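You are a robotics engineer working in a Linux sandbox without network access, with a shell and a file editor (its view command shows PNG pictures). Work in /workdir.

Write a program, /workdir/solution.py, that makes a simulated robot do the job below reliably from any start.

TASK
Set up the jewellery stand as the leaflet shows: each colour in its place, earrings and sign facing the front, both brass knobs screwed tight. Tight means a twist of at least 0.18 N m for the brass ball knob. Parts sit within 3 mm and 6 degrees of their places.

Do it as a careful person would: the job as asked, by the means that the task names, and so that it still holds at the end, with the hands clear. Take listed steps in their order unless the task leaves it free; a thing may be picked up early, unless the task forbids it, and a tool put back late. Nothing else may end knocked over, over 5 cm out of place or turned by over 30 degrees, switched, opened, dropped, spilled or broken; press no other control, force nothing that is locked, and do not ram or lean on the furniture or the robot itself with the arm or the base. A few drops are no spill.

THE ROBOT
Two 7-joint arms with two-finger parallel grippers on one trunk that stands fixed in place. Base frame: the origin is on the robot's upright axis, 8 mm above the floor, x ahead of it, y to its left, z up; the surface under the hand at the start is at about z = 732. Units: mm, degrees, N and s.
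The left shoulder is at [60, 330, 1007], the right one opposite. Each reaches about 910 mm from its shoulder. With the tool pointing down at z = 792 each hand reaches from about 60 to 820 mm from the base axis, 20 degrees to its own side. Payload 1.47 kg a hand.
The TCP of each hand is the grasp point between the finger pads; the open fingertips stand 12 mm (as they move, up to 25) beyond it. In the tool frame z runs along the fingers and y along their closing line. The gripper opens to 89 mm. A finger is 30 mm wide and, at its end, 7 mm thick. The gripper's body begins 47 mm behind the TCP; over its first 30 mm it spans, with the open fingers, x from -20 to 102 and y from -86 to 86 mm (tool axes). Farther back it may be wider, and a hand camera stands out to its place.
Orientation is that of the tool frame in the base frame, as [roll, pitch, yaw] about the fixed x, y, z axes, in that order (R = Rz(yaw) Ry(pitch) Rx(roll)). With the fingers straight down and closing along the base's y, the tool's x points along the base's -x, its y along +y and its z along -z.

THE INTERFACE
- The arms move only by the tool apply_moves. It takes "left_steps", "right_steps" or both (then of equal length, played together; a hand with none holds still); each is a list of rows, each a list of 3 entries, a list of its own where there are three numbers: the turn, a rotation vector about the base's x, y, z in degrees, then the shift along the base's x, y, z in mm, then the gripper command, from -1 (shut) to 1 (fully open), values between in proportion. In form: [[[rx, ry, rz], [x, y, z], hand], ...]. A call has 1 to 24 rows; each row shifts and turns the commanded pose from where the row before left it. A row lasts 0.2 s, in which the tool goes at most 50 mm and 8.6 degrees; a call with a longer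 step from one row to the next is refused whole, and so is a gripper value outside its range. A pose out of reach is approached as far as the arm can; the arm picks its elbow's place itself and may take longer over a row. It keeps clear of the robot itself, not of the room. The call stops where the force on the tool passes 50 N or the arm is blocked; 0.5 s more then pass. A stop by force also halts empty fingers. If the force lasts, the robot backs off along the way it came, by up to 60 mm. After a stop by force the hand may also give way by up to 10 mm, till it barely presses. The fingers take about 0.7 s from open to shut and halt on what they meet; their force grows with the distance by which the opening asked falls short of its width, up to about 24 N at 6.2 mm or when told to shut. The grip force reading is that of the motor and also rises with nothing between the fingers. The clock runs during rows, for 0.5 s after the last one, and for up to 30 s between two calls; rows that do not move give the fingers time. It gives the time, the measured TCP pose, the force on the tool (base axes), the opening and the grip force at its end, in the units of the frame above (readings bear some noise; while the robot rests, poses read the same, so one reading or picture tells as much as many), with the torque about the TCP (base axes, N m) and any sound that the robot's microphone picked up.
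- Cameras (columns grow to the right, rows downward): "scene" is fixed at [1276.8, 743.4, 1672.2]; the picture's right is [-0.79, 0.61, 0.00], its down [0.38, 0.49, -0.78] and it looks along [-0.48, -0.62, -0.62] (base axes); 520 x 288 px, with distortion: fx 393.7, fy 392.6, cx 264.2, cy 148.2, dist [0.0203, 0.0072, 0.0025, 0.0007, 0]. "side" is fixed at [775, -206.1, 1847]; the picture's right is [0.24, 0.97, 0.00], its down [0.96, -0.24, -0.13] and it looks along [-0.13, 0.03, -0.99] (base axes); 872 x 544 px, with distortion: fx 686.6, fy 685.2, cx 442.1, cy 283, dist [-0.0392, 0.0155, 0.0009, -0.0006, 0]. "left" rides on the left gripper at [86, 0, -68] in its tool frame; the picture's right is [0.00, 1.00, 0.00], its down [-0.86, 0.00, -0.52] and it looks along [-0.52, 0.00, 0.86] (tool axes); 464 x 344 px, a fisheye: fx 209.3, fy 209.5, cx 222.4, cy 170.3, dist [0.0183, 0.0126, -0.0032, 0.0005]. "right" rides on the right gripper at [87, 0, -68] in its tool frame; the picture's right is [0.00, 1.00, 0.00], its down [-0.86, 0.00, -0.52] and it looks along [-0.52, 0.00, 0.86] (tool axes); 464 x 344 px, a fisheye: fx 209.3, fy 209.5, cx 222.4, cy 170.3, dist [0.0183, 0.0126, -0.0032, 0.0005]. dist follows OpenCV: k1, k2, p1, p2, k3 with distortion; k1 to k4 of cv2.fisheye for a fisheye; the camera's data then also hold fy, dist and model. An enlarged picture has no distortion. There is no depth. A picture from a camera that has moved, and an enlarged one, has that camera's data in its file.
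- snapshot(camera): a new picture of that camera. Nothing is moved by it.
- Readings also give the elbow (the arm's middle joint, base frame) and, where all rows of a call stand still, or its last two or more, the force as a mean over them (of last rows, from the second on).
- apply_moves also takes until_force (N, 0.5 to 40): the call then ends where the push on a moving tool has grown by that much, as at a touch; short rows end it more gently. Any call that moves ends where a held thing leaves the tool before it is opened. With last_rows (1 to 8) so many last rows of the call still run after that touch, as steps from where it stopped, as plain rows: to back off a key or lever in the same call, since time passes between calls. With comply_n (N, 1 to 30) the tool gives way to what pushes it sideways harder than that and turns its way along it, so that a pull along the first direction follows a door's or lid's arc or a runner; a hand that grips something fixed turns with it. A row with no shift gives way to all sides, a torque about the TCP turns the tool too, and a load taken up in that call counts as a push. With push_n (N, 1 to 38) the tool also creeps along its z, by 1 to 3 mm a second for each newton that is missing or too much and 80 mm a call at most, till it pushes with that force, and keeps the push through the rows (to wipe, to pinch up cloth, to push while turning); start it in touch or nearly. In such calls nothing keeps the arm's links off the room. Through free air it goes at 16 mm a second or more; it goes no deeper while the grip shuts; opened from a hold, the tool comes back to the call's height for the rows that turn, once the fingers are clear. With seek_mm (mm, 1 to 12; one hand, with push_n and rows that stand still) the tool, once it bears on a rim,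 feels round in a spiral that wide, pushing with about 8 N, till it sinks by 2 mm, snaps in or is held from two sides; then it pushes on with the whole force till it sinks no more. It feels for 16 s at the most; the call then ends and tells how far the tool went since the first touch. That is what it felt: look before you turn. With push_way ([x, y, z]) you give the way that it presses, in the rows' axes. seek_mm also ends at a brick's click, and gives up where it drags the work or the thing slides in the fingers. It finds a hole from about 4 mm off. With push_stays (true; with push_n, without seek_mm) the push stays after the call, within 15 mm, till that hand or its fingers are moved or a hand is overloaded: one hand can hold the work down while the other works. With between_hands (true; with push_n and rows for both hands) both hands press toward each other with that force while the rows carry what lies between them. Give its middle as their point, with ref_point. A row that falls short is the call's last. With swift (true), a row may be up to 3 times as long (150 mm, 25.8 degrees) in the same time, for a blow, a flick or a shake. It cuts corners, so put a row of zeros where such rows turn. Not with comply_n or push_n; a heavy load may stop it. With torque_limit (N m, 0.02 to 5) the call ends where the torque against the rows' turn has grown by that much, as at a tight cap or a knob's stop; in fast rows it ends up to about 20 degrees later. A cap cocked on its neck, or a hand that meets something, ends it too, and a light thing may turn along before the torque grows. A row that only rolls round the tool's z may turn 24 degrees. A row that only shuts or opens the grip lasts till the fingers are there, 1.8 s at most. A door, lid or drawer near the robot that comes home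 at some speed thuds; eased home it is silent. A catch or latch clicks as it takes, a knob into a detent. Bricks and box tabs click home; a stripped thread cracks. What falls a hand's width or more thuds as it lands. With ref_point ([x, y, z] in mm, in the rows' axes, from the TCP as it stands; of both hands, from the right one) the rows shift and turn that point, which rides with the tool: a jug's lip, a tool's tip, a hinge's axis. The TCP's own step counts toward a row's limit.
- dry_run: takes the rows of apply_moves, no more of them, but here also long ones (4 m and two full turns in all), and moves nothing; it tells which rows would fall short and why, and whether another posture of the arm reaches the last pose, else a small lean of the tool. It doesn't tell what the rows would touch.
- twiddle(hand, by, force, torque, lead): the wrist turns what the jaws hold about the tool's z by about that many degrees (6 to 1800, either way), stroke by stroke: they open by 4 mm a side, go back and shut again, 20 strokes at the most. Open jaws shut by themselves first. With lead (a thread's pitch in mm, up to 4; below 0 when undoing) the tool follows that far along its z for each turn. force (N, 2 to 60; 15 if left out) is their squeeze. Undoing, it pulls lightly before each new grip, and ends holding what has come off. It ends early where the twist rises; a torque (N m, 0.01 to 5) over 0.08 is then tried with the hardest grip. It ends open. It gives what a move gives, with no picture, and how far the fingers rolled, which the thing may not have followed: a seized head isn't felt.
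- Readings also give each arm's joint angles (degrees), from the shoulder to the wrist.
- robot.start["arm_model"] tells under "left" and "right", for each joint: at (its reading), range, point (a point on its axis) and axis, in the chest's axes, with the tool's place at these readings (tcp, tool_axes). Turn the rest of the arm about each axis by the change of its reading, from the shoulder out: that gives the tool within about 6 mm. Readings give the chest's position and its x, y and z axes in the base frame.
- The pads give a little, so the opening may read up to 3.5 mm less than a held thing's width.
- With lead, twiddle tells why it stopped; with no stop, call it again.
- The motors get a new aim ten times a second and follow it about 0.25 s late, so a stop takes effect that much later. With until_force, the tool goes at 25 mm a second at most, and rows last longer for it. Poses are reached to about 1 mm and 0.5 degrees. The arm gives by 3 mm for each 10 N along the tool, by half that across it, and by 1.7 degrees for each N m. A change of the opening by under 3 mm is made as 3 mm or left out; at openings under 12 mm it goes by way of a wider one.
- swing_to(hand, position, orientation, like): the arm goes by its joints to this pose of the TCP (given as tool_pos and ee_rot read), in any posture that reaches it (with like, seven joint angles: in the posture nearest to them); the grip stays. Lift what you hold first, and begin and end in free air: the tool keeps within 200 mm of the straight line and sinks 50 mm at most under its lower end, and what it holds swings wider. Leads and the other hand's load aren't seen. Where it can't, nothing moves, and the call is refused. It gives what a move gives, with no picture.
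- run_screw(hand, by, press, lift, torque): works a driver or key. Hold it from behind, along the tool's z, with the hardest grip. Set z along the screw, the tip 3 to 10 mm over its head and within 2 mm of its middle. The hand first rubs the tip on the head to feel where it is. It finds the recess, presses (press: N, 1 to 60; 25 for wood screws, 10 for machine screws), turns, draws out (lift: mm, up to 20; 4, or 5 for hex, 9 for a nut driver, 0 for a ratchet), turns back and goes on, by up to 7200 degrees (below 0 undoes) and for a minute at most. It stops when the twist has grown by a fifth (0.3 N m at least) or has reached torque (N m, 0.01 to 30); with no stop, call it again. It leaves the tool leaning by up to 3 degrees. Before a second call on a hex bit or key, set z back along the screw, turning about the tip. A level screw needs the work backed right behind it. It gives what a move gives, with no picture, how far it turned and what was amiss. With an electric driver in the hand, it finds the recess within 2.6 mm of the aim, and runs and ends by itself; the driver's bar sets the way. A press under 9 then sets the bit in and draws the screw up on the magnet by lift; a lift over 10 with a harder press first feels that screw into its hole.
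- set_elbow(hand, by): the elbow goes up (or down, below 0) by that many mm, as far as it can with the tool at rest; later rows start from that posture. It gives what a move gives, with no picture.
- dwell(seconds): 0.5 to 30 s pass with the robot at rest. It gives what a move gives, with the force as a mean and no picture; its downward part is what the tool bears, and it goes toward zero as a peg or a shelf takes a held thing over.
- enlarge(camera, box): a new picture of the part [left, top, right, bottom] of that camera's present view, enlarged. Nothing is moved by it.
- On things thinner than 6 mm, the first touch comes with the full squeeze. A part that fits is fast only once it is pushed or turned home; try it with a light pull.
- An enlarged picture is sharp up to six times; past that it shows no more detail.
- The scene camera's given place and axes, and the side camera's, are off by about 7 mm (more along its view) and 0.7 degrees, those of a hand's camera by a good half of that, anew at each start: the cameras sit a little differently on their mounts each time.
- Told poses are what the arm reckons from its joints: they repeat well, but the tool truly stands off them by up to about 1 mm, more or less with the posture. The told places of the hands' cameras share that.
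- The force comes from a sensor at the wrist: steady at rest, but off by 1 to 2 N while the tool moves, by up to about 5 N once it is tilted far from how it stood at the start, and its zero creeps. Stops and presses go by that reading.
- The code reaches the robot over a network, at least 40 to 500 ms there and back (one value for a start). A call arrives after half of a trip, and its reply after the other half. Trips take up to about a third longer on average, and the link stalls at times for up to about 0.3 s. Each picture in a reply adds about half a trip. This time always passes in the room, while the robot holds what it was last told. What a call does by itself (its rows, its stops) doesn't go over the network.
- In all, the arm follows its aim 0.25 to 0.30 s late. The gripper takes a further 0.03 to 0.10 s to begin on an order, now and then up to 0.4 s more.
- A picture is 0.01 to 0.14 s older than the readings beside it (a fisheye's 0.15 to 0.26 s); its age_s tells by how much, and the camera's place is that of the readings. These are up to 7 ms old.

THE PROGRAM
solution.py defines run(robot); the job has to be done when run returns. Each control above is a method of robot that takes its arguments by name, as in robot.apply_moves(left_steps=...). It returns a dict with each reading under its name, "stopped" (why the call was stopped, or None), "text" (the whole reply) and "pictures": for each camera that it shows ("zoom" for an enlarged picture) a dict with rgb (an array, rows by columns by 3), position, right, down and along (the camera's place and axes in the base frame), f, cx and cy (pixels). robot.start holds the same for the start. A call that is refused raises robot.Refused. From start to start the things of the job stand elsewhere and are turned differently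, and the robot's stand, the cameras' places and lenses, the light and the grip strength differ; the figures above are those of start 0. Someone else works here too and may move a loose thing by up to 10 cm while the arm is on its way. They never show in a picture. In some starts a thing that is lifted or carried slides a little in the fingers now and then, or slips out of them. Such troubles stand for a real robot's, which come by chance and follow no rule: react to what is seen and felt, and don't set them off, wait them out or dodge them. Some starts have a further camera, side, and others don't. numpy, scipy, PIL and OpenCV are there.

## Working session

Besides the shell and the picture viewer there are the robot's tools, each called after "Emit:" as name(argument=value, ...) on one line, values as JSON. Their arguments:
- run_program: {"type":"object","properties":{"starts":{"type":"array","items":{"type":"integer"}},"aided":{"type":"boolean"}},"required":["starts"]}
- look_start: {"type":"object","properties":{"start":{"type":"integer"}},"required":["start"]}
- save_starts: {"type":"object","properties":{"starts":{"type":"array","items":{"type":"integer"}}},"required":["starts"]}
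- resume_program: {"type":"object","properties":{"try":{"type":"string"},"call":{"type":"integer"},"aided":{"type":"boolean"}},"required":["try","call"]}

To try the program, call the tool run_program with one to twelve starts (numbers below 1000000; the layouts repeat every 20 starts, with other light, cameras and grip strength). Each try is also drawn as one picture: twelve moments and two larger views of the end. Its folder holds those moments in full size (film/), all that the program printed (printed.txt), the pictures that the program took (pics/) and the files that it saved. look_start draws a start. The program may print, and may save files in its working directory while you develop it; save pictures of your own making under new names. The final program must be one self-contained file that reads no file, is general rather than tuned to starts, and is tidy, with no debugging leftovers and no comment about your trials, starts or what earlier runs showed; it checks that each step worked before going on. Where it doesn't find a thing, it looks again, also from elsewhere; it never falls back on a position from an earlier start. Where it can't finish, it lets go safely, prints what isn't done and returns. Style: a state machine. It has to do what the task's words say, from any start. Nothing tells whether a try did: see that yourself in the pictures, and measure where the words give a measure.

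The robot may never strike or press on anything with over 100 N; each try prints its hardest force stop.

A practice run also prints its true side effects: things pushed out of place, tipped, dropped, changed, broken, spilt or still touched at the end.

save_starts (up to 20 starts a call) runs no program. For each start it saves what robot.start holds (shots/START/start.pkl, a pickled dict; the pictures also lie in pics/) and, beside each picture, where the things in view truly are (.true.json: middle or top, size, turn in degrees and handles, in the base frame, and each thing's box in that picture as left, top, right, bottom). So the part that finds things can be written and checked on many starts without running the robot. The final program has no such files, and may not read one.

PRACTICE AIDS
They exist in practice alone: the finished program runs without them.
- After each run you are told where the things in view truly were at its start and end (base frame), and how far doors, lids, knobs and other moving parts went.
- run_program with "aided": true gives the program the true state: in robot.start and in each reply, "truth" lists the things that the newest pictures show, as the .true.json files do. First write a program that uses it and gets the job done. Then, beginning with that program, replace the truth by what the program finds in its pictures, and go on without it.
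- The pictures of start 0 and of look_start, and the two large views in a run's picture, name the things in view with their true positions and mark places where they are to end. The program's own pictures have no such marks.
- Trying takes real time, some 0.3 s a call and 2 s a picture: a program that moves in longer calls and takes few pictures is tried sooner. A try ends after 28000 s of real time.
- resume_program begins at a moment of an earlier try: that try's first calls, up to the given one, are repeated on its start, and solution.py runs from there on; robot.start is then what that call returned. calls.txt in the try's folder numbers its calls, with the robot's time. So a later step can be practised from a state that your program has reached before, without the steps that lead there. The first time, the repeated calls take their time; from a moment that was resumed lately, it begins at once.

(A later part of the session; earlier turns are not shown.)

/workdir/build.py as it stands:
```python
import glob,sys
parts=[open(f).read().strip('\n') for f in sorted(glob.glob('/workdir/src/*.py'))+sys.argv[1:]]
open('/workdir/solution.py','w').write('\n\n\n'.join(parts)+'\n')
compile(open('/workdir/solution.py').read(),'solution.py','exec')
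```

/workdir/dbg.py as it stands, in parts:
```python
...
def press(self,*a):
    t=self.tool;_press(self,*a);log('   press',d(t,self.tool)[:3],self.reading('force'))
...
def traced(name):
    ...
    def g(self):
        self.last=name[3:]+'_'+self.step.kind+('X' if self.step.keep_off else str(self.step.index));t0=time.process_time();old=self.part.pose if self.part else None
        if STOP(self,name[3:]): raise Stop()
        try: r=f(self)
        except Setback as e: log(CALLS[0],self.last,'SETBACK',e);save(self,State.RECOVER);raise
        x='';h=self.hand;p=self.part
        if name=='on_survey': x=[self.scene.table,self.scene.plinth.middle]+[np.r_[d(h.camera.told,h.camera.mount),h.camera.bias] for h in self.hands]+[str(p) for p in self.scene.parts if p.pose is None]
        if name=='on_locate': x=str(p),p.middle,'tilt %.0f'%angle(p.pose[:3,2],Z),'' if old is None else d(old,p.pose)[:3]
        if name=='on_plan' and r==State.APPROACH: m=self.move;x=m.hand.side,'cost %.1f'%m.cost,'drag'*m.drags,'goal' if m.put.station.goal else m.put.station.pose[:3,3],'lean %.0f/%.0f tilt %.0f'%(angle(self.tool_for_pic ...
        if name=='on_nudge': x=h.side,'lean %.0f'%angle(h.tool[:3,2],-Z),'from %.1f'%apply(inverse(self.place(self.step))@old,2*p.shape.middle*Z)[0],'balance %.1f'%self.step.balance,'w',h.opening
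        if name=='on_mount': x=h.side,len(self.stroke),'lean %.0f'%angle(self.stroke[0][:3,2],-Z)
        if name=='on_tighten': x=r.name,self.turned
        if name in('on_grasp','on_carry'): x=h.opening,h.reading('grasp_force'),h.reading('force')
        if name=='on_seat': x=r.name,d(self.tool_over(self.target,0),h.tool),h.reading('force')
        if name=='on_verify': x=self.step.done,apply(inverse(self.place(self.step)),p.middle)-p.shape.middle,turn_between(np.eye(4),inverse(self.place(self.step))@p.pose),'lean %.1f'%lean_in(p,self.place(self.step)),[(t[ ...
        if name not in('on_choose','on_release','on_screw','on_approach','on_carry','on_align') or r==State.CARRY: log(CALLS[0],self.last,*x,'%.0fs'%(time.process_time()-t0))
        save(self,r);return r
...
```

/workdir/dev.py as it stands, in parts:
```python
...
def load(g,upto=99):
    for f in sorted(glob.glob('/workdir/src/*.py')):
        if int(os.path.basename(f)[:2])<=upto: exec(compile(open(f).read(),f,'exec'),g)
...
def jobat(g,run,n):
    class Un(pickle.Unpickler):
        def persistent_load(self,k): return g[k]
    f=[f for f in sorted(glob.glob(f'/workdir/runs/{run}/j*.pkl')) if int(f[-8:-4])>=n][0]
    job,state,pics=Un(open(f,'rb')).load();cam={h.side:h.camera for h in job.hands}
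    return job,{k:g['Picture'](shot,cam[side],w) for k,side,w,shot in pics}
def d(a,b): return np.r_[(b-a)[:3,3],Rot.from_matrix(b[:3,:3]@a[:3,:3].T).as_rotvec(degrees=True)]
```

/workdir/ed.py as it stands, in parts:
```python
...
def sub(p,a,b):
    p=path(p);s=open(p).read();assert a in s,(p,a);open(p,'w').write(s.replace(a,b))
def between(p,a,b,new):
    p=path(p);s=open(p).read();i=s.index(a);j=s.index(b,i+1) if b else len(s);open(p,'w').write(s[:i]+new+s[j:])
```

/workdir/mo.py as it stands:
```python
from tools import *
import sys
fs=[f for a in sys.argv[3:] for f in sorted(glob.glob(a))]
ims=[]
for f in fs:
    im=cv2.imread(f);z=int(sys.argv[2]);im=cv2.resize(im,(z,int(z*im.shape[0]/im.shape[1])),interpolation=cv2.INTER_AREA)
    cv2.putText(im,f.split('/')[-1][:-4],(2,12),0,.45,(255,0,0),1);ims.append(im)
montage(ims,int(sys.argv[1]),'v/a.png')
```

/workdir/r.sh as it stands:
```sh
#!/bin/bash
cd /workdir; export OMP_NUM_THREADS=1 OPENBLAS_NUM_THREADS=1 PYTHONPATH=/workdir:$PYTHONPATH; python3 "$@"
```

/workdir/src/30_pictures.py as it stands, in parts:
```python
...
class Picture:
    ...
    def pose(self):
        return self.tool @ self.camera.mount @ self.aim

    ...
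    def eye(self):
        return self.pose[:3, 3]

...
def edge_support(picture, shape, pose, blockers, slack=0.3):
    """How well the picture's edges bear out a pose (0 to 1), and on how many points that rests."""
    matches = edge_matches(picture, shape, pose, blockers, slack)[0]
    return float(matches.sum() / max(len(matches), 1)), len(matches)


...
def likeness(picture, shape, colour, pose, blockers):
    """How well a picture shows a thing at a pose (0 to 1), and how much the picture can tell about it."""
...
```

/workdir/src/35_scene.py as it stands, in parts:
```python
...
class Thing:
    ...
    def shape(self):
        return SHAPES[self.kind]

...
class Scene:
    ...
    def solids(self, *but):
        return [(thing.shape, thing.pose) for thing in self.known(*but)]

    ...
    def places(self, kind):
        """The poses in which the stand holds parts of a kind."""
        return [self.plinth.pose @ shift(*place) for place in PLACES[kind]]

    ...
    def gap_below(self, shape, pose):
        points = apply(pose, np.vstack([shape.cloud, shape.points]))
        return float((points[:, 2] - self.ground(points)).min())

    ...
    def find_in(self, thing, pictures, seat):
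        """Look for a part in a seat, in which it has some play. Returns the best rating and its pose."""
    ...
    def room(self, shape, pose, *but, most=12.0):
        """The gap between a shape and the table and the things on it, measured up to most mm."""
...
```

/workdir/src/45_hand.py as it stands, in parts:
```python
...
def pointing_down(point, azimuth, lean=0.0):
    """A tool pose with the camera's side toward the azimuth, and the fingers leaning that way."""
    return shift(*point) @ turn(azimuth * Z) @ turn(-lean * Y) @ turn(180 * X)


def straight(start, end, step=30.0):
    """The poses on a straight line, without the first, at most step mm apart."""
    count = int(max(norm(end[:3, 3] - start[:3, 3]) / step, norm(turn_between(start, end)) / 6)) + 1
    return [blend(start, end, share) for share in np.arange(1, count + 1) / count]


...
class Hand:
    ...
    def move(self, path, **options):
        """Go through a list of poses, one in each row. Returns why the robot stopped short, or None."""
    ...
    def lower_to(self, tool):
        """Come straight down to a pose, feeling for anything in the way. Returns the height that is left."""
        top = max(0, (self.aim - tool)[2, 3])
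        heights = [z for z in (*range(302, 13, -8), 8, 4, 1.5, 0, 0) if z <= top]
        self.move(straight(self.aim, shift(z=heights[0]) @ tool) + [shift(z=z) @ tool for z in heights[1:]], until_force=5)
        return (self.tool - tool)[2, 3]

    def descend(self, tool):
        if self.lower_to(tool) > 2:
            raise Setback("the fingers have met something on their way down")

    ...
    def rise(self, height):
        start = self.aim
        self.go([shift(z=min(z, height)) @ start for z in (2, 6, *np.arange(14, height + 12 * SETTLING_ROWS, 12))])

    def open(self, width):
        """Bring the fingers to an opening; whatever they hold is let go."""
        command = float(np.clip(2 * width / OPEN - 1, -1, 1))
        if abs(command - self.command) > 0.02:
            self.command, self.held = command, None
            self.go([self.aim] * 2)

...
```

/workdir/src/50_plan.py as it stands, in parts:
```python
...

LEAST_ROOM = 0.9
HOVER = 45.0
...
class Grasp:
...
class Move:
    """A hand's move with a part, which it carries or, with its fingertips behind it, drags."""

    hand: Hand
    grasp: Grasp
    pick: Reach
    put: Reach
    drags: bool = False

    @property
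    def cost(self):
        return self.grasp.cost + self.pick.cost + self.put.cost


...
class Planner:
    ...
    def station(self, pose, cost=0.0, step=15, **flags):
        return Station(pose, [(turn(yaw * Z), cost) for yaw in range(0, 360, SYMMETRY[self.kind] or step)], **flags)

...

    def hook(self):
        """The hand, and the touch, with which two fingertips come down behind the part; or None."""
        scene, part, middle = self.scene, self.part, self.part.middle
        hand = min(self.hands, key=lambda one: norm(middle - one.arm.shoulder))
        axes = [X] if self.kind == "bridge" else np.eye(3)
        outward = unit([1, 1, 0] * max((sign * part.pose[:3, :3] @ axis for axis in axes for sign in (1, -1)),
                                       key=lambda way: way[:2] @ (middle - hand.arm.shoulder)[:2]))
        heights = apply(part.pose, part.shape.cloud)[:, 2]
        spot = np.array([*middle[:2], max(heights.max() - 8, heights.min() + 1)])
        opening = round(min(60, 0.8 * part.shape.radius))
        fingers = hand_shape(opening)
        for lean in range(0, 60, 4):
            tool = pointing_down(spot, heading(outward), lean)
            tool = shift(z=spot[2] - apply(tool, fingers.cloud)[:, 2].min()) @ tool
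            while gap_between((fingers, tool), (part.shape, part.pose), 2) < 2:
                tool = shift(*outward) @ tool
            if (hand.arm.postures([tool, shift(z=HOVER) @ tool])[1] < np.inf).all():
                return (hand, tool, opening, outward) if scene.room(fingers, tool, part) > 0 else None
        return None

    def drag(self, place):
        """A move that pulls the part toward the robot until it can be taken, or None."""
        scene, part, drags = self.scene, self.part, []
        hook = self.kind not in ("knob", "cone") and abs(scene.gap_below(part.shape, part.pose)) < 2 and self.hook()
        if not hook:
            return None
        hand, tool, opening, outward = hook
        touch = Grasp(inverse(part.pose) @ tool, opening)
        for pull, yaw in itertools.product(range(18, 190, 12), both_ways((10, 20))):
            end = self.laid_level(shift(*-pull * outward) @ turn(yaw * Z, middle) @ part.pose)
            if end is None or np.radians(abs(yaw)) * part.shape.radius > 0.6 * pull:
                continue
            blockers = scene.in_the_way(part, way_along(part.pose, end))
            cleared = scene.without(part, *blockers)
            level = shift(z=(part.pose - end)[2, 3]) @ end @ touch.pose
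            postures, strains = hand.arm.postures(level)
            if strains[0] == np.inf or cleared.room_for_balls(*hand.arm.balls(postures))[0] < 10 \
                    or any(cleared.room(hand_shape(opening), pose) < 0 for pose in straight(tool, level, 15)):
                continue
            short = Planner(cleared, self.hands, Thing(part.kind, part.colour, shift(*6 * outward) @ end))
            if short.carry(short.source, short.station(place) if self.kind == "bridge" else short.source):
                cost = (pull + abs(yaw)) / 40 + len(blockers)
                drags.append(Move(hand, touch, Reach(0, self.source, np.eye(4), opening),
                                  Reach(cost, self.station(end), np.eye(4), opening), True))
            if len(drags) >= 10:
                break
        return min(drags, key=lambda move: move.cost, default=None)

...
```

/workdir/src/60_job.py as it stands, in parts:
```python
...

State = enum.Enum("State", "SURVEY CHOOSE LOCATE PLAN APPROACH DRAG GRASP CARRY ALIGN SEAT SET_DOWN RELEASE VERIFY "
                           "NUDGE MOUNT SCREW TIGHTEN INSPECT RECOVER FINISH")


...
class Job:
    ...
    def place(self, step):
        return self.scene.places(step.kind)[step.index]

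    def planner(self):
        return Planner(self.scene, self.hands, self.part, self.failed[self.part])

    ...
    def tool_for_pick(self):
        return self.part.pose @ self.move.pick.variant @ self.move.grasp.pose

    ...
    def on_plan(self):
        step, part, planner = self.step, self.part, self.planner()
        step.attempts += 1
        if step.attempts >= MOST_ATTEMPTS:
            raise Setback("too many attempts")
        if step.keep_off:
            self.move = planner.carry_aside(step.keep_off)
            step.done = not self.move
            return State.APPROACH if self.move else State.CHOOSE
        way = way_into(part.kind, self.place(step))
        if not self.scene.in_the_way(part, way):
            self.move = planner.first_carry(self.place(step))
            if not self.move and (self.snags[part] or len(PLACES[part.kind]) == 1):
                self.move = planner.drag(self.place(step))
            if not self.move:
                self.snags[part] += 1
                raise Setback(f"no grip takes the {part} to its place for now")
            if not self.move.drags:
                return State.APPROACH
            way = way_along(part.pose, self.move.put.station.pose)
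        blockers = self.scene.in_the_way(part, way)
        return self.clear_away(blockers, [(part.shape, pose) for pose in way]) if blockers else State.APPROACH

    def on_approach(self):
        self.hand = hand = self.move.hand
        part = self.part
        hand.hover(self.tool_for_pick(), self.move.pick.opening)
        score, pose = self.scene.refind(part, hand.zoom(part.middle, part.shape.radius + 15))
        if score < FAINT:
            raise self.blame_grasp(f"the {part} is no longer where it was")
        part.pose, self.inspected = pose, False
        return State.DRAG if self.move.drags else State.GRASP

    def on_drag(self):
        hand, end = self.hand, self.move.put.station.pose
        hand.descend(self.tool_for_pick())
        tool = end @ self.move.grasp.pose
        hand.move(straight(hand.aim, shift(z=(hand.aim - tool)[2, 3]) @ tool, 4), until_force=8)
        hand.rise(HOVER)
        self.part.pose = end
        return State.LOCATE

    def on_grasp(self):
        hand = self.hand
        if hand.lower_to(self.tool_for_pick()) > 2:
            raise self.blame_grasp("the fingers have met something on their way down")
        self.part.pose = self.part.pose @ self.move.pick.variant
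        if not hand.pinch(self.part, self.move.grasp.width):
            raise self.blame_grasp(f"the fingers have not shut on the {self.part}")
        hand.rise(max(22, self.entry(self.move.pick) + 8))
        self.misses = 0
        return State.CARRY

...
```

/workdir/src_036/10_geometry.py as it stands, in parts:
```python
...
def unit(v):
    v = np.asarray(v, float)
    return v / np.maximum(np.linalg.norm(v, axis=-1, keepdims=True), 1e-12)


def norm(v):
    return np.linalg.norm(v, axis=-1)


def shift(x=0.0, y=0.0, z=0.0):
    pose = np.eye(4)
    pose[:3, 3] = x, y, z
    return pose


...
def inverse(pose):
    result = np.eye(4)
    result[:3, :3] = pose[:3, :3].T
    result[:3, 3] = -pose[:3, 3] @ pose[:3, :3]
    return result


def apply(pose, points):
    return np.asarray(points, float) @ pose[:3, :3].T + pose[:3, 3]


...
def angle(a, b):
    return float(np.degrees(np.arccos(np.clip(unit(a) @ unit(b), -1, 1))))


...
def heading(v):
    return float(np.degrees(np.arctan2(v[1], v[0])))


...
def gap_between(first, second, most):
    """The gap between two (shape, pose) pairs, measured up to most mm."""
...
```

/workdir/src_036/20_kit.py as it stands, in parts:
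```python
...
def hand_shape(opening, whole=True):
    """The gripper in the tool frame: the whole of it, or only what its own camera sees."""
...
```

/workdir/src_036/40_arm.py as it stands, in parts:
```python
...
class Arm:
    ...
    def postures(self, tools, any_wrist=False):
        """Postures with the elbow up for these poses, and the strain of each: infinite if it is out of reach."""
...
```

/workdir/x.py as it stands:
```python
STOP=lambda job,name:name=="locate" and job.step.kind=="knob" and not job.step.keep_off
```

```bash
cd /workdir && cat > /tmp/e.py <<'E'
from ed import *
between(50,'    def hook(self','        for pull, yaw in','''    def pulling_poses(self, fingers, outward):
        """Poses of the tool with the fingertips behind the part, and then such with the fingertips on top of it."""
        part, solid = self.part, (self.part.shape, self.part.pose)
        heights = apply(part.pose, part.shape.cloud)[:, 2]
        spots = [(0, min(8, np.ptp(heights) - 2))] * int(np.ptp(heights) > 7) + [(0, 0), (12, 0)]
        for (nearer, depth), lean in itertools.product(spots, range(0, 60, 4)):
            tool = pointing_down(part.middle, heading(outward), lean)
            tip = min(apply(tool, fingers.corners[0] * [1, 0, 1]), key=lambda corner: corner[2])
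            tool = shift(*[*part.middle[:2], heights.max() - depth] - nearer * outward - tip) @ tool
            while depth and gap_between((fingers, tool), solid, 2) < 2:
                tool = shift(*outward) @ tool
            yield tool, State.PULL if depth else State.DRAG

    def drag(self, place):
        """A move that draws the part toward the robot until it can be taken, or None."""
        scene, part, middle, drags = self.scene, self.part, self.part.middle, []
        if self.kind in ("knob", "cone") or abs(scene.gap_below(part.shape, part.pose)) > 2:
            return None
        hand = min(self.hands, key=lambda one: norm(middle - one.arm.shoulder))
        axes = [X] if self.kind == "bridge" else np.eye(3)
        outward = unit([1, 1, 0] * max((sign * part.pose[:3, :3] @ axis for axis in axes for sign in (1, -1)),
                                       key=lambda way: way[:2] @ (middle - hand.arm.shoulder)[:2]))
        opening = round(min(60, 0.8 * part.shape.radius))
        for tool, manner in self.pulling_poses(hand_shape(opening), outward):
            if (hand.arm.postures([tool, shift(z=HOVER) @ tool])[1] < np.inf).all() \\
                    and scene.room(hand_shape(opening), tool, part) > 0:
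                break
        else:
            return None
        touch = Grasp(inverse(part.pose) @ tool, opening)
''')
sub(50,'np.eye(4), opening), True))','np.eye(4), opening), manner))')
sub(50,'''    """A hand's move with a part, which it carries or, with its fingertips behind it, drags."""''','''    """A hand's move with a part, which it grasps and carries, pulls from behind, or drags by its top."""''')
sub(50,'    drags: bool = False','    manner: State = State.GRASP')
S='''State = enum.Enum("State", "SURVEY CHOOSE LOCATE PLAN APPROACH DRAG GRASP CARRY ALIGN SEAT SET_DOWN RELEASE VERIFY "
                           "NUDGE MOUNT SCREW TIGHTEN INSPECT RECOVER FINISH")
'''
sub(60,'\n'+S,'')
sub(50,'LEAST_ROOM = 0.9','''State = enum.Enum("State", "SURVEY CHOOSE LOCATE PLAN APPROACH PULL DRAG GRASP CARRY ALIGN SEAT SET_DOWN RELEASE "
                           "VERIFY NUDGE MOUNT SCREW TIGHTEN INSPECT RECOVER FINISH")

LEAST_ROOM = 0.9''')
sub(60,'if not self.move.drags:','if self.move.manner is State.GRASP:')
sub(60,'return State.DRAG if self.move.drags else State.GRASP','return self.move.manner')
between(60,'    def on_drag','    def on_grasp','''    def on_pull(self):
        self.hand.descend(self.tool_for_pick())
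        return self.draw_near(functools.partial(self.hand.move, until_force=8))

    def on_drag(self):
        self.hand.lower_to(shift(z=2) @ self.tool_for_pick())
        self.hand.press(2, 5)
        return self.draw_near(functools.partial(self.hand.slide, force=5))

    def draw_near(self, along):
        hand, end = self.hand, self.move.put.station.pose
        tool = end @ self.move.grasp.pose
        along(straight(hand.aim, shift(z=(hand.aim - tool)[2, 3]) @ tool, 3))
        hand.rise(HOVER)
        self.part.pose = end
        return State.LOCATE

''')
sub('dbg.py',"'drag'*m.drags","m.manner.name")
sub('t3.py','.drags','.manner is not State.GRASP');sub('t7.py','.drags','.manner is not State.GRASP')
E
PYTHONPATH=. python3 /tmp/e.py; grep -n 'manner' t3.py; python3 - <<'E'
import json,glob,numpy as np
for s in [14,114]+list(range(134,275,20)):
    for f in glob.glob(f'shots/{s}/pics/*.true.json'):
        T=json.load(open(f));T=T if isinstance(T,list) else T.get('things',T)
        b=[t for t in T if 'bridge' in t['name']]
        if b:
            c=np.array(b[0]['centre'][:2])-[60,-330];a=np.radians(b[0]['yaw']-90);print(s,round(c@[np.cos(a),np.sin(a)]),b[0]['centre'][2],end='; ');break
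E
cat > m28.py <<'E'
from m24 import *
for run,n in(('036_start74',127),('036_start74',144),('036_start74',193)):
    job,_=jobat(globals(),run,n);t0=time.time()
    for h in job.hands: h.camera.bias=np.zeros(3)
    m=job.planner().drag(job.place(job.step));T=job.part.pose@m.grasp.pose
    print(m.manner,job.part.middle,m.put.station.pose[:3,3],angle(T[:3,2],-Z),T[:3,3],time.time()-t0)
E
./r.sh m28.py;python3 build.py dbg.py x.py
```

```text
31:                    if cr and cr.manner is not State.GRASP: way=way_along(t.pose,cr.put.station.pose);bl=sc.in_the_way(t,way)
35:                o+='D%.0f/%.0f'%(norm(d(m.pose,cr.put.station.pose)[:2]),d(m.pose,cr.put.station.pose)[5]) if cr.manner is not State.GRASP else '%s%.0f'%(cr.hand.side[0].upper(),cr.cost)
14 849 769.0; 114 849 762.0; 134 849 773.0; 154 849 761.0; 174 849 774.0; 194 849 774.0; 214 849 779.0; 234 849 762.0; 254 849 764.0; 274 849 778.0; State.DRAG [ 880.  -107.9  768.7] [ 781.9 -135.7  755.4] 39.999999999999986 [ 878.5 -108.3  800.2] 1.0566394329071045
State.PULL [ 841.5 -119.4  766. ] [ 802.6 -132.4  760.1] 36.0 [ 869.2 -110.1  794.2] 0.9867105484008789
State.PULL [ 787.3 -136.7  761. ] [ 747.  -148.6  755. ] 19.999999999999993 [ 820.6 -126.8  783.3] 1.2651288509368896
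```

```bash
cd /workdir && : > x.py && python3 build.py dbg.py x.py
```

```text
(no output)
```

Emit:
run_program(starts=[74,68,69,70,71,72], aided=true)

```text
start 74: the program ran to its end; ended at 571 s after 282 calls; force stops 0; side effects: none; picture: runs/038_start74/film.png
truly, at the start (base frame, mm): cream display plinth middle [698.0, 193.0, 751.0], turned 103.0 degrees; square brass post middle [787.0, -254.0, 798.0], turned 106.0 degrees; square brass post middle [771.0, -196.0, 798.0], turned 106.0 degrees; walnut bridge middle [880.0, -108.0, 769.0], turned 106.0 degrees; grey ring cone middle [649.0, -48.0, 750.0], turned 101.0 degrees; wide gold ring middle [678.0, 473.0, 760.0], turned 100.0 degrees; pink earring card middle [593.0, 596.0, 776.0], turned 100.0 degrees; green brooch pad middle [743.0, 532.0, 767.0], turned 100.0 degrees; grey ring cone middle [697.0, -281.0, 766.0], turned 17.0 degrees; wide red ring middle [669.0, 524.0, 760.0], turned 100.0 degrees; blue earring card middle [622.0, 423.0, 776.0], turned 100.0 degrees; purple brooch pad middle [721.0, 581.0, 767.0], turned -171.0 degrees; grey ring cone middle [641.0, -135.0, 766.0], turned -38.0 degrees; wide teal ring middle [686.0, 421.0, 760.0], turned 100.0 degrees; yellow earring card middle [608.0, 510.0, 776.0], turned 100.0 degrees; orange brooch pad middle [757.0, 449.0, 767.0], turned 100.0 degrees
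truly, at the end (base frame, mm): cream display plinth middle [698.0, 193.0, 751.0], turned 103.0 degrees; square brass post middle [661.0, 59.0, 804.0], turned 103.0 degrees; square brass post middle [607.0, 297.0, 804.0], turned 103.0 degrees; walnut bridge middle [779.0, -146.0, 761.0], turned 121.0 degrees; grey ring cone middle [649.0, -48.0, 750.0], turned 101.0 degrees; wide gold ring middle [678.0, 473.0, 760.0], turned 100.0 degrees; pink earring card middle [593.0, 596.0, 776.0], turned 100.0 degrees; green brooch pad middle [743.0, 532.0, 767.0], turned 100.0 degrees; grey ring cone middle [697.0, -281.0, 766.0], turned 17.0 degrees; wide red ring middle [669.0, 524.0, 760.0], turned 100.0 degrees; blue earring card middle [622.0, 423.0, 776.0], turned 100.0 degrees; purple brooch pad middle [721.0, 581.0, 767.0], turned -171.0 degrees; grey ring cone middle [641.0, -135.0, 766.0], turned -38.0 degrees; wide teal ring middle [686.0, 421.0, 760.0], turned 100.0 degrees; yellow earring card middle [608.0, 510.0, 776.0], turned 100.0 degrees; orange brooch pad middle [757.0, 449.0, 767.0], turned 100.0 degrees
bridge 1: the right arm finds no clear way
bridge 1: the right arm finds no clear way
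bridge 1: the right arm finds no clear way
bridge 1: the right arm finds no clear way
bridge 1: the right arm finds no clear way
bridge 1: the right arm finds no clear way
Not done: bridge 1, knob 2, knob 1, cone 3, cone 2, cone 1, ring 1, ring 2, ring 3, card 1, card 2, card 3, pad 1, pad 2, pad 3, sign 1
tilts co106 ca1 ca1 ca1
real 717 s, cpu 134 s, 393 MB

start 68: the program ran to its end; ended at 1816 s after 864 calls; force stops 0; side effects: none; picture: runs/038_start68/film.png
truly, at the start (base frame, mm): cream display plinth middle [723.0, 135.0, 743.0], turned 98.0 degrees; square brass post middle [704.0, -332.0, 790.0], turned 98.0 degrees; square brass post middle [696.0, -272.0, 790.0], turned 98.0 degrees; walnut bridge middle [816.0, -200.0, 761.0], turned 98.0 degrees; grey ring cone middle [760.0, -379.0, 758.0], turned 5.0 degrees; wide gold ring middle [661.0, 385.0, 751.0], turned -139.0 degrees; pink earring card middle [578.0, 537.0, 768.0], turned 98.0 degrees; green brooch pad middle [725.0, 468.0, 759.0], turned 98.0 degrees; grey ring cone middle [654.0, -317.0, 758.0], turned -78.0 degrees; wide red ring middle [669.0, 430.0, 751.0], turned 122.0 degrees; blue earring card middle [601.0, 363.0, 768.0], turned 98.0 degrees; purple brooch pad middle [713.0, 553.0, 759.0], turned 98.0 degrees; grey ring cone middle [633.0, -58.0, 758.0], turned -111.0 degrees; wide teal ring middle [680.0, 317.0, 743.0], turned 40.0 degrees; yellow earring card middle [589.0, 450.0, 768.0], turned 98.0 degrees; orange brooch pad middle [736.0, 384.0, 759.0], turned 98.0 degrees
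truly, at the end (base frame, mm): cream display plinth middle [724.0, 135.0, 743.0], turned 97.0 degrees; square brass post middle [674.0, 6.0, 796.0], turned 96.0 degrees; square brass post middle [643.0, 248.0, 796.0], turned 97.0 degrees; walnut bridge middle [658.0, 126.0, 833.0], turned 97.0 degrees; grey ring cone middle [658.0, 126.0, 857.0], turned 112.0 degrees; wide gold ring middle [666.0, 64.0, 854.0], turned -161.0 degrees; pink earring card middle [734.0, 61.0, 774.0], turned 97.0 degrees; green brooch pad middle [798.0, 33.0, 761.0], turned 7.0 degrees; grey ring cone middle [650.0, 188.0, 857.0], turned -67.0 degrees; wide red ring middle [658.0, 127.0, 854.0], turned 90.0 degrees; blue earring card middle [724.0, 135.0, 774.0], turned 97.0 degrees; purple brooch pad middle [789.0, 103.0, 761.0], turned 97.0 degrees; grey ring cone middle [665.0, 65.0, 857.0], turned -65.0 degrees; wide teal ring middle [651.0, 188.0, 854.0], turned 15.0 degrees; yellow earring card middle [715.0, 209.0, 774.0], turned 97.0 degrees; orange brooch pad middle [780.0, 173.0, 761.0], turned 97.0 degrees
knob 2: the fingers have not shut on the knob
knob 2: tightened with 0.32 N m
knob 1: tightened with 0.42 N m
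post 1: no grip takes the gold post to its place for now
The stand is set up.
tilts ca1 ca2
real 2361 s, cpu 253 s, 1151 MB

start 69: the program ran to its end; ended at 1549 s after 735 calls; force stops 0; side effects: none; picture: runs/038_start69/film.png
truly, at the start (base frame, mm): cream display plinth middle [676.0, -119.0, 760.0], turned 81.0 degrees; square brass post middle [577.0, -541.0, 806.0], turned 80.0 degrees; square brass post middle [586.0, -482.0, 806.0], turned 80.0 degrees; walnut bridge middle [723.0, -449.0, 778.0], turned 80.0 degrees; grey ring cone middle [494.0, -451.0, 758.0], turned -124.0 degrees; wide gold ring middle [751.0, 182.0, 768.0], turned 80.0 degrees; pink earring card middle [712.0, 326.0, 785.0], turned 80.0 degrees; green brooch pad middle [832.0, 217.0, 775.0], turned 80.0 degrees; grey ring cone middle [605.0, -369.0, 781.0], turned 80.0 degrees; wide red ring middle [743.0, 230.0, 768.0], turned 49.0 degrees; blue earring card middle [683.0, 153.0, 785.0], turned 80.0 degrees; purple brooch pad middle [846.0, 301.0, 775.0], turned 80.0 degrees; grey ring cone middle [565.0, -321.0, 774.0], turned 64.0 degrees; wide teal ring middle [743.0, 131.0, 768.0], turned 80.0 degrees; yellow earring card middle [697.0, 240.0, 785.0], turned 80.0 degrees; orange brooch pad middle [818.0, 133.0, 775.0], turned 80.0 degrees
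truly, at the end (base frame, mm): cream display plinth middle [676.0, -119.0, 760.0], turned 81.0 degrees; square brass post middle [592.0, -229.0, 812.0], turned 79.0 degrees; square brass post middle [630.0, 12.0, 812.0], turned 79.0 degrees; walnut bridge middle [612.0, -109.0, 850.0], turned -99.0 degrees; grey ring cone middle [602.0, -170.0, 873.0], turned 16.0 degrees; wide gold ring middle [603.0, -170.0, 871.0], turned 57.0 degrees; pink earring card middle [665.0, -192.0, 791.0], turned 81.0 degrees; green brooch pad middle [719.0, -236.0, 777.0], turned -99.0 degrees; grey ring cone middle [622.0, -47.0, 873.0], turned 105.0 degrees; wide red ring middle [612.0, -108.0, 871.0], turned 21.0 degrees; blue earring card middle [677.0, -118.0, 791.0], turned 81.0 degrees; purple brooch pad middle [730.0, -167.0, 777.0], turned 81.0 degrees; grey ring cone middle [612.0, -108.0, 873.0], turned 95.0 degrees; wide teal ring middle [622.0, -47.0, 871.0], turned 58.0 degrees; yellow earring card middle [688.0, -44.0, 791.0], turned 81.0 degrees; orange brooch pad middle [741.0, -98.0, 777.0], turned 81.0 degrees
knob 2: tightened with 0.37 N m
knob 1: tightened with 0.31 N m
The stand is set up.
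tilts ca1 ca2 ca1
real 1869 s, cpu 194 s, 936 MB

start 70: the program ran to its end; ended at 1409 s after 676 calls; force stops 0; side effects: none; picture: runs/038_start70/film.png
truly, at the start (base frame, mm): cream display plinth middle [670.0, -35.0, 755.0], turned 94.0 degrees; square brass post middle [621.0, -499.0, 802.0], turned 94.0 degrees; square brass post middle [617.0, -439.0, 802.0], turned 94.0 degrees; walnut bridge middle [742.0, -375.0, 773.0], turned 94.0 degrees; grey ring cone middle [562.0, -363.0, 770.0], turned -176.0 degrees; wide gold ring middle [623.0, 245.0, 764.0], turned 94.0 degrees; pink earring card middle [551.0, 376.0, 780.0], turned 94.0 degrees; green brooch pad middle [704.0, 301.0, 771.0], turned 105.0 degrees; grey ring cone middle [609.0, -324.0, 777.0], turned 94.0 degrees; wide red ring middle [598.0, 310.0, 764.0], turned 27.0 degrees; blue earring card middle [563.0, 201.0, 780.0], turned 94.0 degrees; purple brooch pad middle [687.0, 383.0, 771.0], turned 94.0 degrees; grey ring cone middle [560.0, -224.0, 770.0], turned 102.0 degrees; wide teal ring middle [608.0, 191.0, 764.0], turned 97.0 degrees; yellow earring card middle [557.0, 288.0, 780.0], turned 94.0 degrees; orange brooch pad middle [699.0, 213.0, 771.0], turned 94.0 degrees
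truly, at the end (base frame, mm): cream display plinth middle [670.0, -35.0, 755.0], turned 94.0 degrees; square brass post middle [612.0, -161.0, 808.0], turned 92.0 degrees; square brass post middle [596.0, 83.0, 808.0], turned 92.0 degrees; walnut bridge middle [605.0, -39.0, 845.0], turned -86.0 degrees; grey ring cone middle [609.0, -101.0, 869.0], turned -162.0 degrees; wide gold ring middle [609.0, -100.0, 867.0], turned 67.0 degrees; pink earring card middle [676.0, -110.0, 786.0], turned 94.0 degrees; green brooch pad middle [738.0, -140.0, 773.0], turned 94.0 degrees; grey ring cone middle [600.0, 22.0, 869.0], turned 130.0 degrees; wide red ring middle [605.0, -39.0, 867.0], turned -42.0 degrees; blue earring card middle [670.0, -35.0, 786.0], turned 94.0 degrees; purple brooch pad middle [732.0, -70.0, 773.0], turned 4.0 degrees; grey ring cone middle [605.0, -39.0, 869.0], turned 143.0 degrees; wide teal ring middle [600.0, 22.0, 867.0], turned 85.0 degrees; yellow earring card middle [665.0, 40.0, 786.0], turned 94.0 degrees; orange brooch pad middle [728.0, -1.0, 773.0], turned 94.0 degrees
knob 2: tightened with 0.32 N m
knob 1: tightened with 0.33 N m
card 1: the pink card has slipped out of the fingers
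The stand is set up.
tilts ca1 ca1
real 1659 s, cpu 184 s, 656 MB

start 71: the program ran to its end; ended at 1960 s after 780 calls; force stops 0; side effects: none; picture: runs/038_start71/film.png
truly, at the start (base frame, mm): cream display plinth middle [641.0, -117.0, 742.0], turned -106.0 degrees; square brass post middle [488.0, -549.0, 789.0], turned 67.0 degrees; square brass post middle [512.0, -494.0, 789.0], turned 67.0 degrees; walnut bridge middle [652.0, -495.0, 760.0], turned 67.0 degrees; grey ring cone middle [431.0, -443.0, 740.0], turned 55.0 degrees; wide gold ring middle [740.0, 142.0, 750.0], turned 75.0 degrees; pink earring card middle [714.0, 290.0, 767.0], turned 75.0 degrees; green brooch pad middle [819.0, 186.0, 758.0], turned 48.0 degrees; grey ring cone middle [414.0, -500.0, 740.0], turned 9.0 degrees; wide red ring middle [754.0, 193.0, 750.0], turned 75.0 degrees; blue earring card middle [669.0, 120.0, 767.0], turned 75.0 degrees; purple brooch pad middle [846.0, 252.0, 758.0], turned 75.0 degrees; grey ring cone middle [515.0, -282.0, 740.0], turned -133.0 degrees; wide teal ring middle [727.0, 92.0, 750.0], turned 75.0 degrees; yellow earring card middle [692.0, 205.0, 767.0], turned 75.0 degrees; orange brooch pad middle [802.0, 88.0, 758.0], turned 75.0 degrees
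truly, at the end (base frame, mm): cream display plinth middle [641.0, -117.0, 742.0], turned -106.0 degrees; square brass post middle [740.0, -18.0, 795.0], turned 163.0 degrees; square brass post middle [670.0, -253.0, 795.0], turned 71.0 degrees; walnut bridge middle [705.0, -135.0, 832.0], turned 73.0 degrees; grey ring cone middle [705.0, -135.0, 856.0], turned 120.0 degrees; wide gold ring middle [723.0, -76.0, 853.0], turned 100.0 degrees; pink earring card middle [661.0, -44.0, 773.0], turned -106.0 degrees; green brooch pad middle [819.0, 186.0, 758.0], turned 48.0 degrees; grey ring cone middle [687.0, -195.0, 856.0], turned 146.0 degrees; wide red ring middle [706.0, -135.0, 853.0], turned 33.0 degrees; blue earring card middle [639.0, -116.0, 773.0], turned -106.0 degrees; purple brooch pad middle [846.0, 252.0, 758.0], turned 75.0 degrees; grey ring cone middle [722.0, -76.0, 856.0], turned -49.0 degrees; wide teal ring middle [688.0, -195.0, 853.0], turned 30.0 degrees; yellow earring card middle [640.0, -199.0, 759.0], turned -15.0 degrees; orange brooch pad middle [803.0, 88.0, 758.0], turned 75.0 degrees
knob 1: tightened with 0.29 N m
knob 2: the knob turns without getting tight
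knob 2: tightened with 0.29 N m
card 3: the yellow card has slipped out of the fingers
card 3: no grip takes the yellow card to its place for now
card 3: no grip takes the yellow card to its place for now
card 3: no grip takes the yellow card to its place for now
card 3: no grip takes the yellow card to its place for now
card 3: no grip takes the yellow card to its place for now
card 3: no grip takes the yellow card to its place for now
card 3: too many attempts
Not done: card 3, pad 3, pad 2, pad 1, sign 1
tilts ca6 ca6 ca90
real 2513 s, cpu 472 s, 991 MB

start 72: the program ran to its end; ended at 1554 s after 716 calls; force stops 0; side effects: none; picture: runs/038_start72/film.png
truly, at the start (base frame, mm): cream display plinth middle [731.0, 106.0, 748.0], turned 90.0 degrees; square brass post middle [695.0, -336.0, 795.0], turned 95.0 degrees; square brass post middle [690.0, -276.0, 795.0], turned 95.0 degrees; walnut bridge middle [814.0, -211.0, 766.0], turned 95.0 degrees; grey ring cone middle [705.0, -435.0, 747.0], turned 128.0 degrees; wide gold ring middle [705.0, 396.0, 757.0], turned -173.0 degrees; pink earring card middle [624.0, 532.0, 773.0], turned 93.0 degrees; green brooch pad middle [788.0, 470.0, 764.0], turned -127.0 degrees; grey ring cone middle [602.0, -267.0, 763.0], turned 56.0 degrees; wide red ring middle [692.0, 452.0, 757.0], turned 93.0 degrees; blue earring card middle [634.0, 356.0, 773.0], turned 93.0 degrees; purple brooch pad middle [761.0, 537.0, 764.0], turned 93.0 degrees; grey ring cone middle [622.0, -89.0, 763.0], turned -136.0 degrees; wide teal ring middle [718.0, 301.0, 741.0], turned 154.0 degrees; yellow earring card middle [629.0, 444.0, 773.0], turned 93.0 degrees; orange brooch pad middle [771.0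, 367.0, 764.0], turned 93.0 degrees
truly, at the end (base frame, mm): cream display plinth middle [731.0, 106.0, 748.0], turned 90.0 degrees; square brass post middle [666.0, -16.0, 801.0], turned 88.0 degrees; square brass post middle [664.0, 228.0, 801.0], turned 89.0 degrees; walnut bridge middle [666.0, 105.0, 838.0], turned 90.0 degrees; grey ring cone middle [667.0, 43.0, 862.0], turned 109.0 degrees; wide gold ring middle [668.0, 44.0, 860.0], turned 153.0 degrees; pink earring card middle [732.0, 32.0, 779.0], turned 90.0 degrees; green brooch pad middle [792.0, -4.0, 766.0], turned -180.0 degrees; grey ring cone middle [665.0, 167.0, 862.0], turned 25.0 degrees; wide red ring middle [666.0, 105.0, 860.0], turned 69.0 degrees; blue earring card middle [731.0, 106.0, 779.0], turned 90.0 degrees; purple brooch pad middle [791.0, 67.0, 766.0], turned 90.0 degrees; grey ring cone middle [666.0, 105.0, 862.0], turned -149.0 degrees; wide teal ring middle [665.0, 168.0, 860.0], turned -139.0 degrees; yellow earring card middle [730.0, 182.0, 779.0], turned 90.0 degrees; orange brooch pad middle [790.0, 137.0, 766.0], turned 90.0 degrees
post 2: the gold post has slipped out of the fingers
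knob 2: tightened with 0.28 N m
knob 1: tightened with 0.27 N m
pad 1: the green pad is no longer where it was
The stand is set up.
tilts ca1 ca1
real 1819 s, cpu 223 s, 838 MB
```

```bash
cd /workdir
grep -v '^   fit\|press\|regrip F' runs/038_start74/log.txt | sed -n '/plan_bridge0 right/,$p' | cut -c1-130 | head -32; echo; grep -v '^   fit\|press\|regrip F' runs/038_start71/log.txt | sed -n '/plan_card0/,$p' | sed 's/ lean -\?[0-9.]* \[(.*//' | cut -c1-150 | head -48
```

```text
131 plan_bridge0 right cost 3.0 DRAG [ 781.5 -135.6  755.5] lean 40/40 tilt 1 60 60 1s
139 drag_bridge0 0s
148 locate_bridge0 walnut bridge [ 839.1 -119.3  766.3] tilt 2 [57.6 16.1  4.8] 3s
148 plan_bridge0 right cost 1.9 PULL [ 778.4 -145.5  760.2] lean 36/36 tilt 2 60 60 1s
154 pull_bridge0 0s
163 locate_bridge0 walnut bridge [ 815.4 -129.6  761.4] tilt 0 [37.  15.9 -4.7] 3s
163 plan_bridge0 right cost 1.3 PULL [ 777.7 -148.2  755.4] lean 28/28 tilt 0 60 60 1s
169 pull_bridge0 0s
174 locate_bridge0 walnut bridge [ 778.8 -148.3  761.5] tilt 0 [ 1.1 -0.2  0. ] 2s
174 plan_bridge0 right cost 6.7 GRASP goal lean 37/37 tilt 0 58 58 0s
180 grasp_bridge0 42.0 28.3 [ 0.1  0.2 -1.2] 0s
182 carry_bridge0 SETBACK the right arm finds no clear way
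182 recover_bridge0 0s
186 set_down_bridge0 0s
193 locate_bridge0 walnut bridge [ 779.  -147.6  761.6] tilt 1 [-0.   0.5  0.2] 2s
193 plan_bridge0 right cost 6.9 GRASP goal lean 37/37 tilt 0 58 58 0s
199 grasp_bridge0 42.0 27.8 [ 0.2  0.3 -0.7] 0s
201 carry_bridge0 SETBACK the right arm finds no clear way
201 recover_bridge0 0s
205 set_down_bridge0 0s
212 locate_bridge0 walnut bridge [ 779.  -147.1  761.6] tilt 1 [-0.   0.4 -0. ] 2s
212 plan_bridge0 right cost 6.9 GRASP goal lean 37/37 tilt 0 58 58 0s
218 grasp_bridge0 42.0 27.6 [-0.2  0.4 -1.2] 0s
220 carry_bridge0 SETBACK the right arm finds no clear way
220 recover_bridge0 0s
224 set_down_bridge0 0s
231 locate_bridge0 walnut bridge [ 778.5 -146.7  761.8] tilt 1 [-0.2  0.5  0.1] 2s
231 plan_bridge0 right cost 6.9 GRASP goal lean 37/37 tilt 0 58 58 0s
237 grasp_bridge0 42.0 27.4 [-0.1  0.3 -0.8] 0s
239 carry_bridge0 SETBACK the right arm finds no clear way
239 recover_bridge0 0s
243 set_down_bridge0 0s

736 plan_card0 left cost 3.0 GRASP goal lean 7/7 tilt 0 18 18 1s
743 grasp_card0 2.5 24.7 [-0.3 -0.4 -0.6] 0s
749 seat_card0 RELEASE [ 0.5  0.3 -0.1  0.  -0.2  0. ] [-0.9  0.1  6.1] 0s
752 verify_card0 True [ 3.  -0.4 -1. ] [-0.2  6.2  0. ]
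759 locate_card2 yellow card [ 639.9 -199.7  751.7] tilt 90 [-0.1 -0.7 -1.1] 10s
759 plan_card2 SETBACK no grip takes the yellow card to its place for now
759 recover_card2 0s
763 locate_card2 yellow card [ 639.4 -199.4  751.9] tilt 90 [15.7 62.2  0.6] 10s
763 plan_card2 SETBACK no grip takes the yellow card to its place for now
763 recover_card2 0s
767 locate_card2 yellow card [ 639.9 -199.6  751.7] tilt 90 [-15.6 -62.   -0.6] 10s
767 plan_card2 SETBACK no grip takes the yellow card to its place for now
767 recover_card2 0s
771 locate_card2 yellow card [ 639.3 -199.6  751.4] tilt 90 [-0.7 -0.  -0.3] 9s
771 plan_card2 SETBACK no grip takes the yellow card to its place for now
771 recover_card2 0s
775 locate_card2 yellow card [ 639.7 -199.5  751.8] tilt 90 [0.5 0.1 0.7] 10s
775 plan_card2 SETBACK no grip takes the yellow card to its place for now
775 recover_card2 0s
779 locate_card2 yellow card [ 639.7 -199.6  751.5] tilt 90 [16.1 61.8 -0.1] 10s
779 plan_card2 SETBACK too many attempts
780 finish_card2 0s
```

```bash
cd /workdir && grep -v '^   fit\|press\|regrip F' runs/038_start71/log.txt | sed -n '/plan_card2/,/plan_card0/p' | sed 's/ lean -\?[0-9.]* \[(.*//' | cut -c1-190 | head -12; grep -h -B3 'slipped' runs/038_start7[02]/log.txt | cut -c1-190; ls runs/038_start71/o07[0-2]* | xargs -n1 basename | tr '\n' ' '; python3 mo.py 3 420 runs/038_start71/o077[5-9]*
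```

```text
651 plan_card2 left cost 2.0 GRASP [ 554.8 -202.2  740.3] lean 13/13 tilt 0 18 18 5s
658 grasp_card2 2.5 25.2 [-0.1 -0.3 -0.8] 0s
664 seat_card2 RELEASE [ 0.6 -0.5 -0.1 -0.2 -0.4 -0.3] [-0.5 -0.8  5.7] 0s
696 locate_card2 yellow card [ 552.9 -198.8  781.7] tilt 84 [10.2 33.  37.9] 202s
696 plan_card2 right cost 10.4 GRASP goal lean 53/31 tilt 0 18 18 7s
702 grasp_card2 2.5 24.6 [0.8 0.4 0.2] 0s
   call 703 apply_moves stopped in row 21 (right hand): the held thing left the tool; the commanded pose is now the measured one []
703 carry_card2 SETBACK the yellow card has slipped out of the fingers
703 recover_card2 0s
708 locate_card2 yellow card [ 639.8 -199.3  752. ] tilt 91 [  7.4 -40.6   2.3] 9s
708 plan_card2 SETBACK no grip takes the yellow card to its place for now
708 recover_card2 0s
409 locate_card0 pink card [550.3 376.1 779.7] tilt 2 [ 0.2 -0.   0. ] 1s
409 plan_card0 left cost 4.2 GRASP goal lean 19/19 tilt 0 18 18 1s
   call 416 apply_moves stopped in row 6 (left hand): the held thing left the tool; the commanded pose is now the measured one []
416 grasp_card0 SETBACK the pink card has slipped out of the fingers
--
73 plan_post1 right cost 8.0 GRASP goal lean 47/47 tilt 0 30 30 0s
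80 grasp_post1 14.0 28.4 [ 0.3 -0.9 -1.1] 0s
   call 81 apply_moves stopped in row 10 (right hand): the held thing left the tool; the commanded pose is now the measured one []
81 carry_post1 SETBACK the gold post has slipped out of the fingers
o0706_locate_card2.png o0708_locate_card2.png o0712_locate_card1.png o0714_locate_card1.png o0719_approach_card1.png o0725_align_card1.png o0726_align_card1.png 
```

View /workdir/v/a.png

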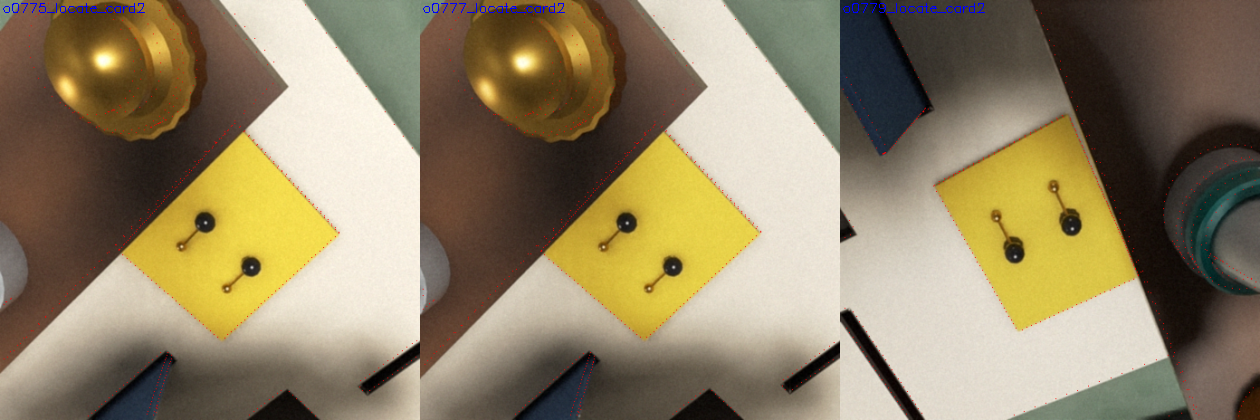

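```bash
cd /workdir && ls runs/038_start71/o06[6-9]* | xargs -n1 basename | cut -c2-5 | tr '\n' ' '; python3 mo.py 4 350 runs/038_start71/o066[89]* runs/038_start71/o067[01]* runs/038_start71/o069[4-6]*; cat > m29.py <<'E'
from dev import *
load(globals())
job,pics=jobat(globals(),'038_start71',696);sc=job.scene;t=job.part
print([(x['centre'],x['yaw'],x['tilt']) for x in job.hands[0].link.readings['truth'] if 'yellow' in x['name']])
ks=sorted(pics);seat=sc.places('sign')[0]
for a,b in zip(ks[::2],ks[1::2]):
    ps=[pics[a],pics[b]];s,p=sc.find_in(t,ps,seat)
    print(a,'%.2f'%s,None if p is None else (d(seat,p),[np.round(likeness(q,t.shape,t.colour,p,sc.solids(t)),2) for q in ps],[round(edge_support(q,t.shape,p,sc.solids(t),.4)[0],2) for q in ps]))
E
./r.sh m29.py
```

```text
0661 0662 0670 0672 0674 0676 0678 0680 0682 0684 0686 0688 0690 0692 0694 0696 0699 [([551.0, -201.0, 773.0], -106.0, 0)]
670 0.80 (array([ 0.06, -0.92,  0.23, -0.35, -0.06,  0.27]), [array([0.89, 2.61]), array([0.72, 2.67])], [0.89, 0.72])
674 0.65 (array([ 0.24, -0.92,  0.35, -0.31, -0.2 ,  0.61]), [array([0.59, 1.09]), array([0.7 , 1.05])], [0.59, 0.7])
678 0.77 (array([ 0.38, -0.88,  0.86, -0.3 , -0.21,  0.26]), [array([0.82, 2.6 ]), array([0.73, 2.7 ])], [0.82, 0.73])
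682 0.74 (array([-3.34, -1.43, -0.28, -1.36,  2.67,  0.6 ]), [array([0.5, 0.9]), array([0.92, 1.23])], [0.5, 0.92])
686 0.78 (array([ 0.32, -1.08,  0.78, -0.23, -0.23,  0.24]), [array([0.83, 2.56]), array([0.74, 2.67])], [0.83, 0.74])
690 0.58 (array([-0.31, -0.37, -0.06,  0.89,  0.08, -0.1 ]), [array([0.63, 1.56]), array([0.48, 0.7 ])], [0.63, 0.48])
694 0.75 (array([-0.08, -1.11,  0.96, -0.46, -0.09,  0.56]), [array([0.84, 2.36]), array([0.67, 2.57])], [0.84, 0.67])
```

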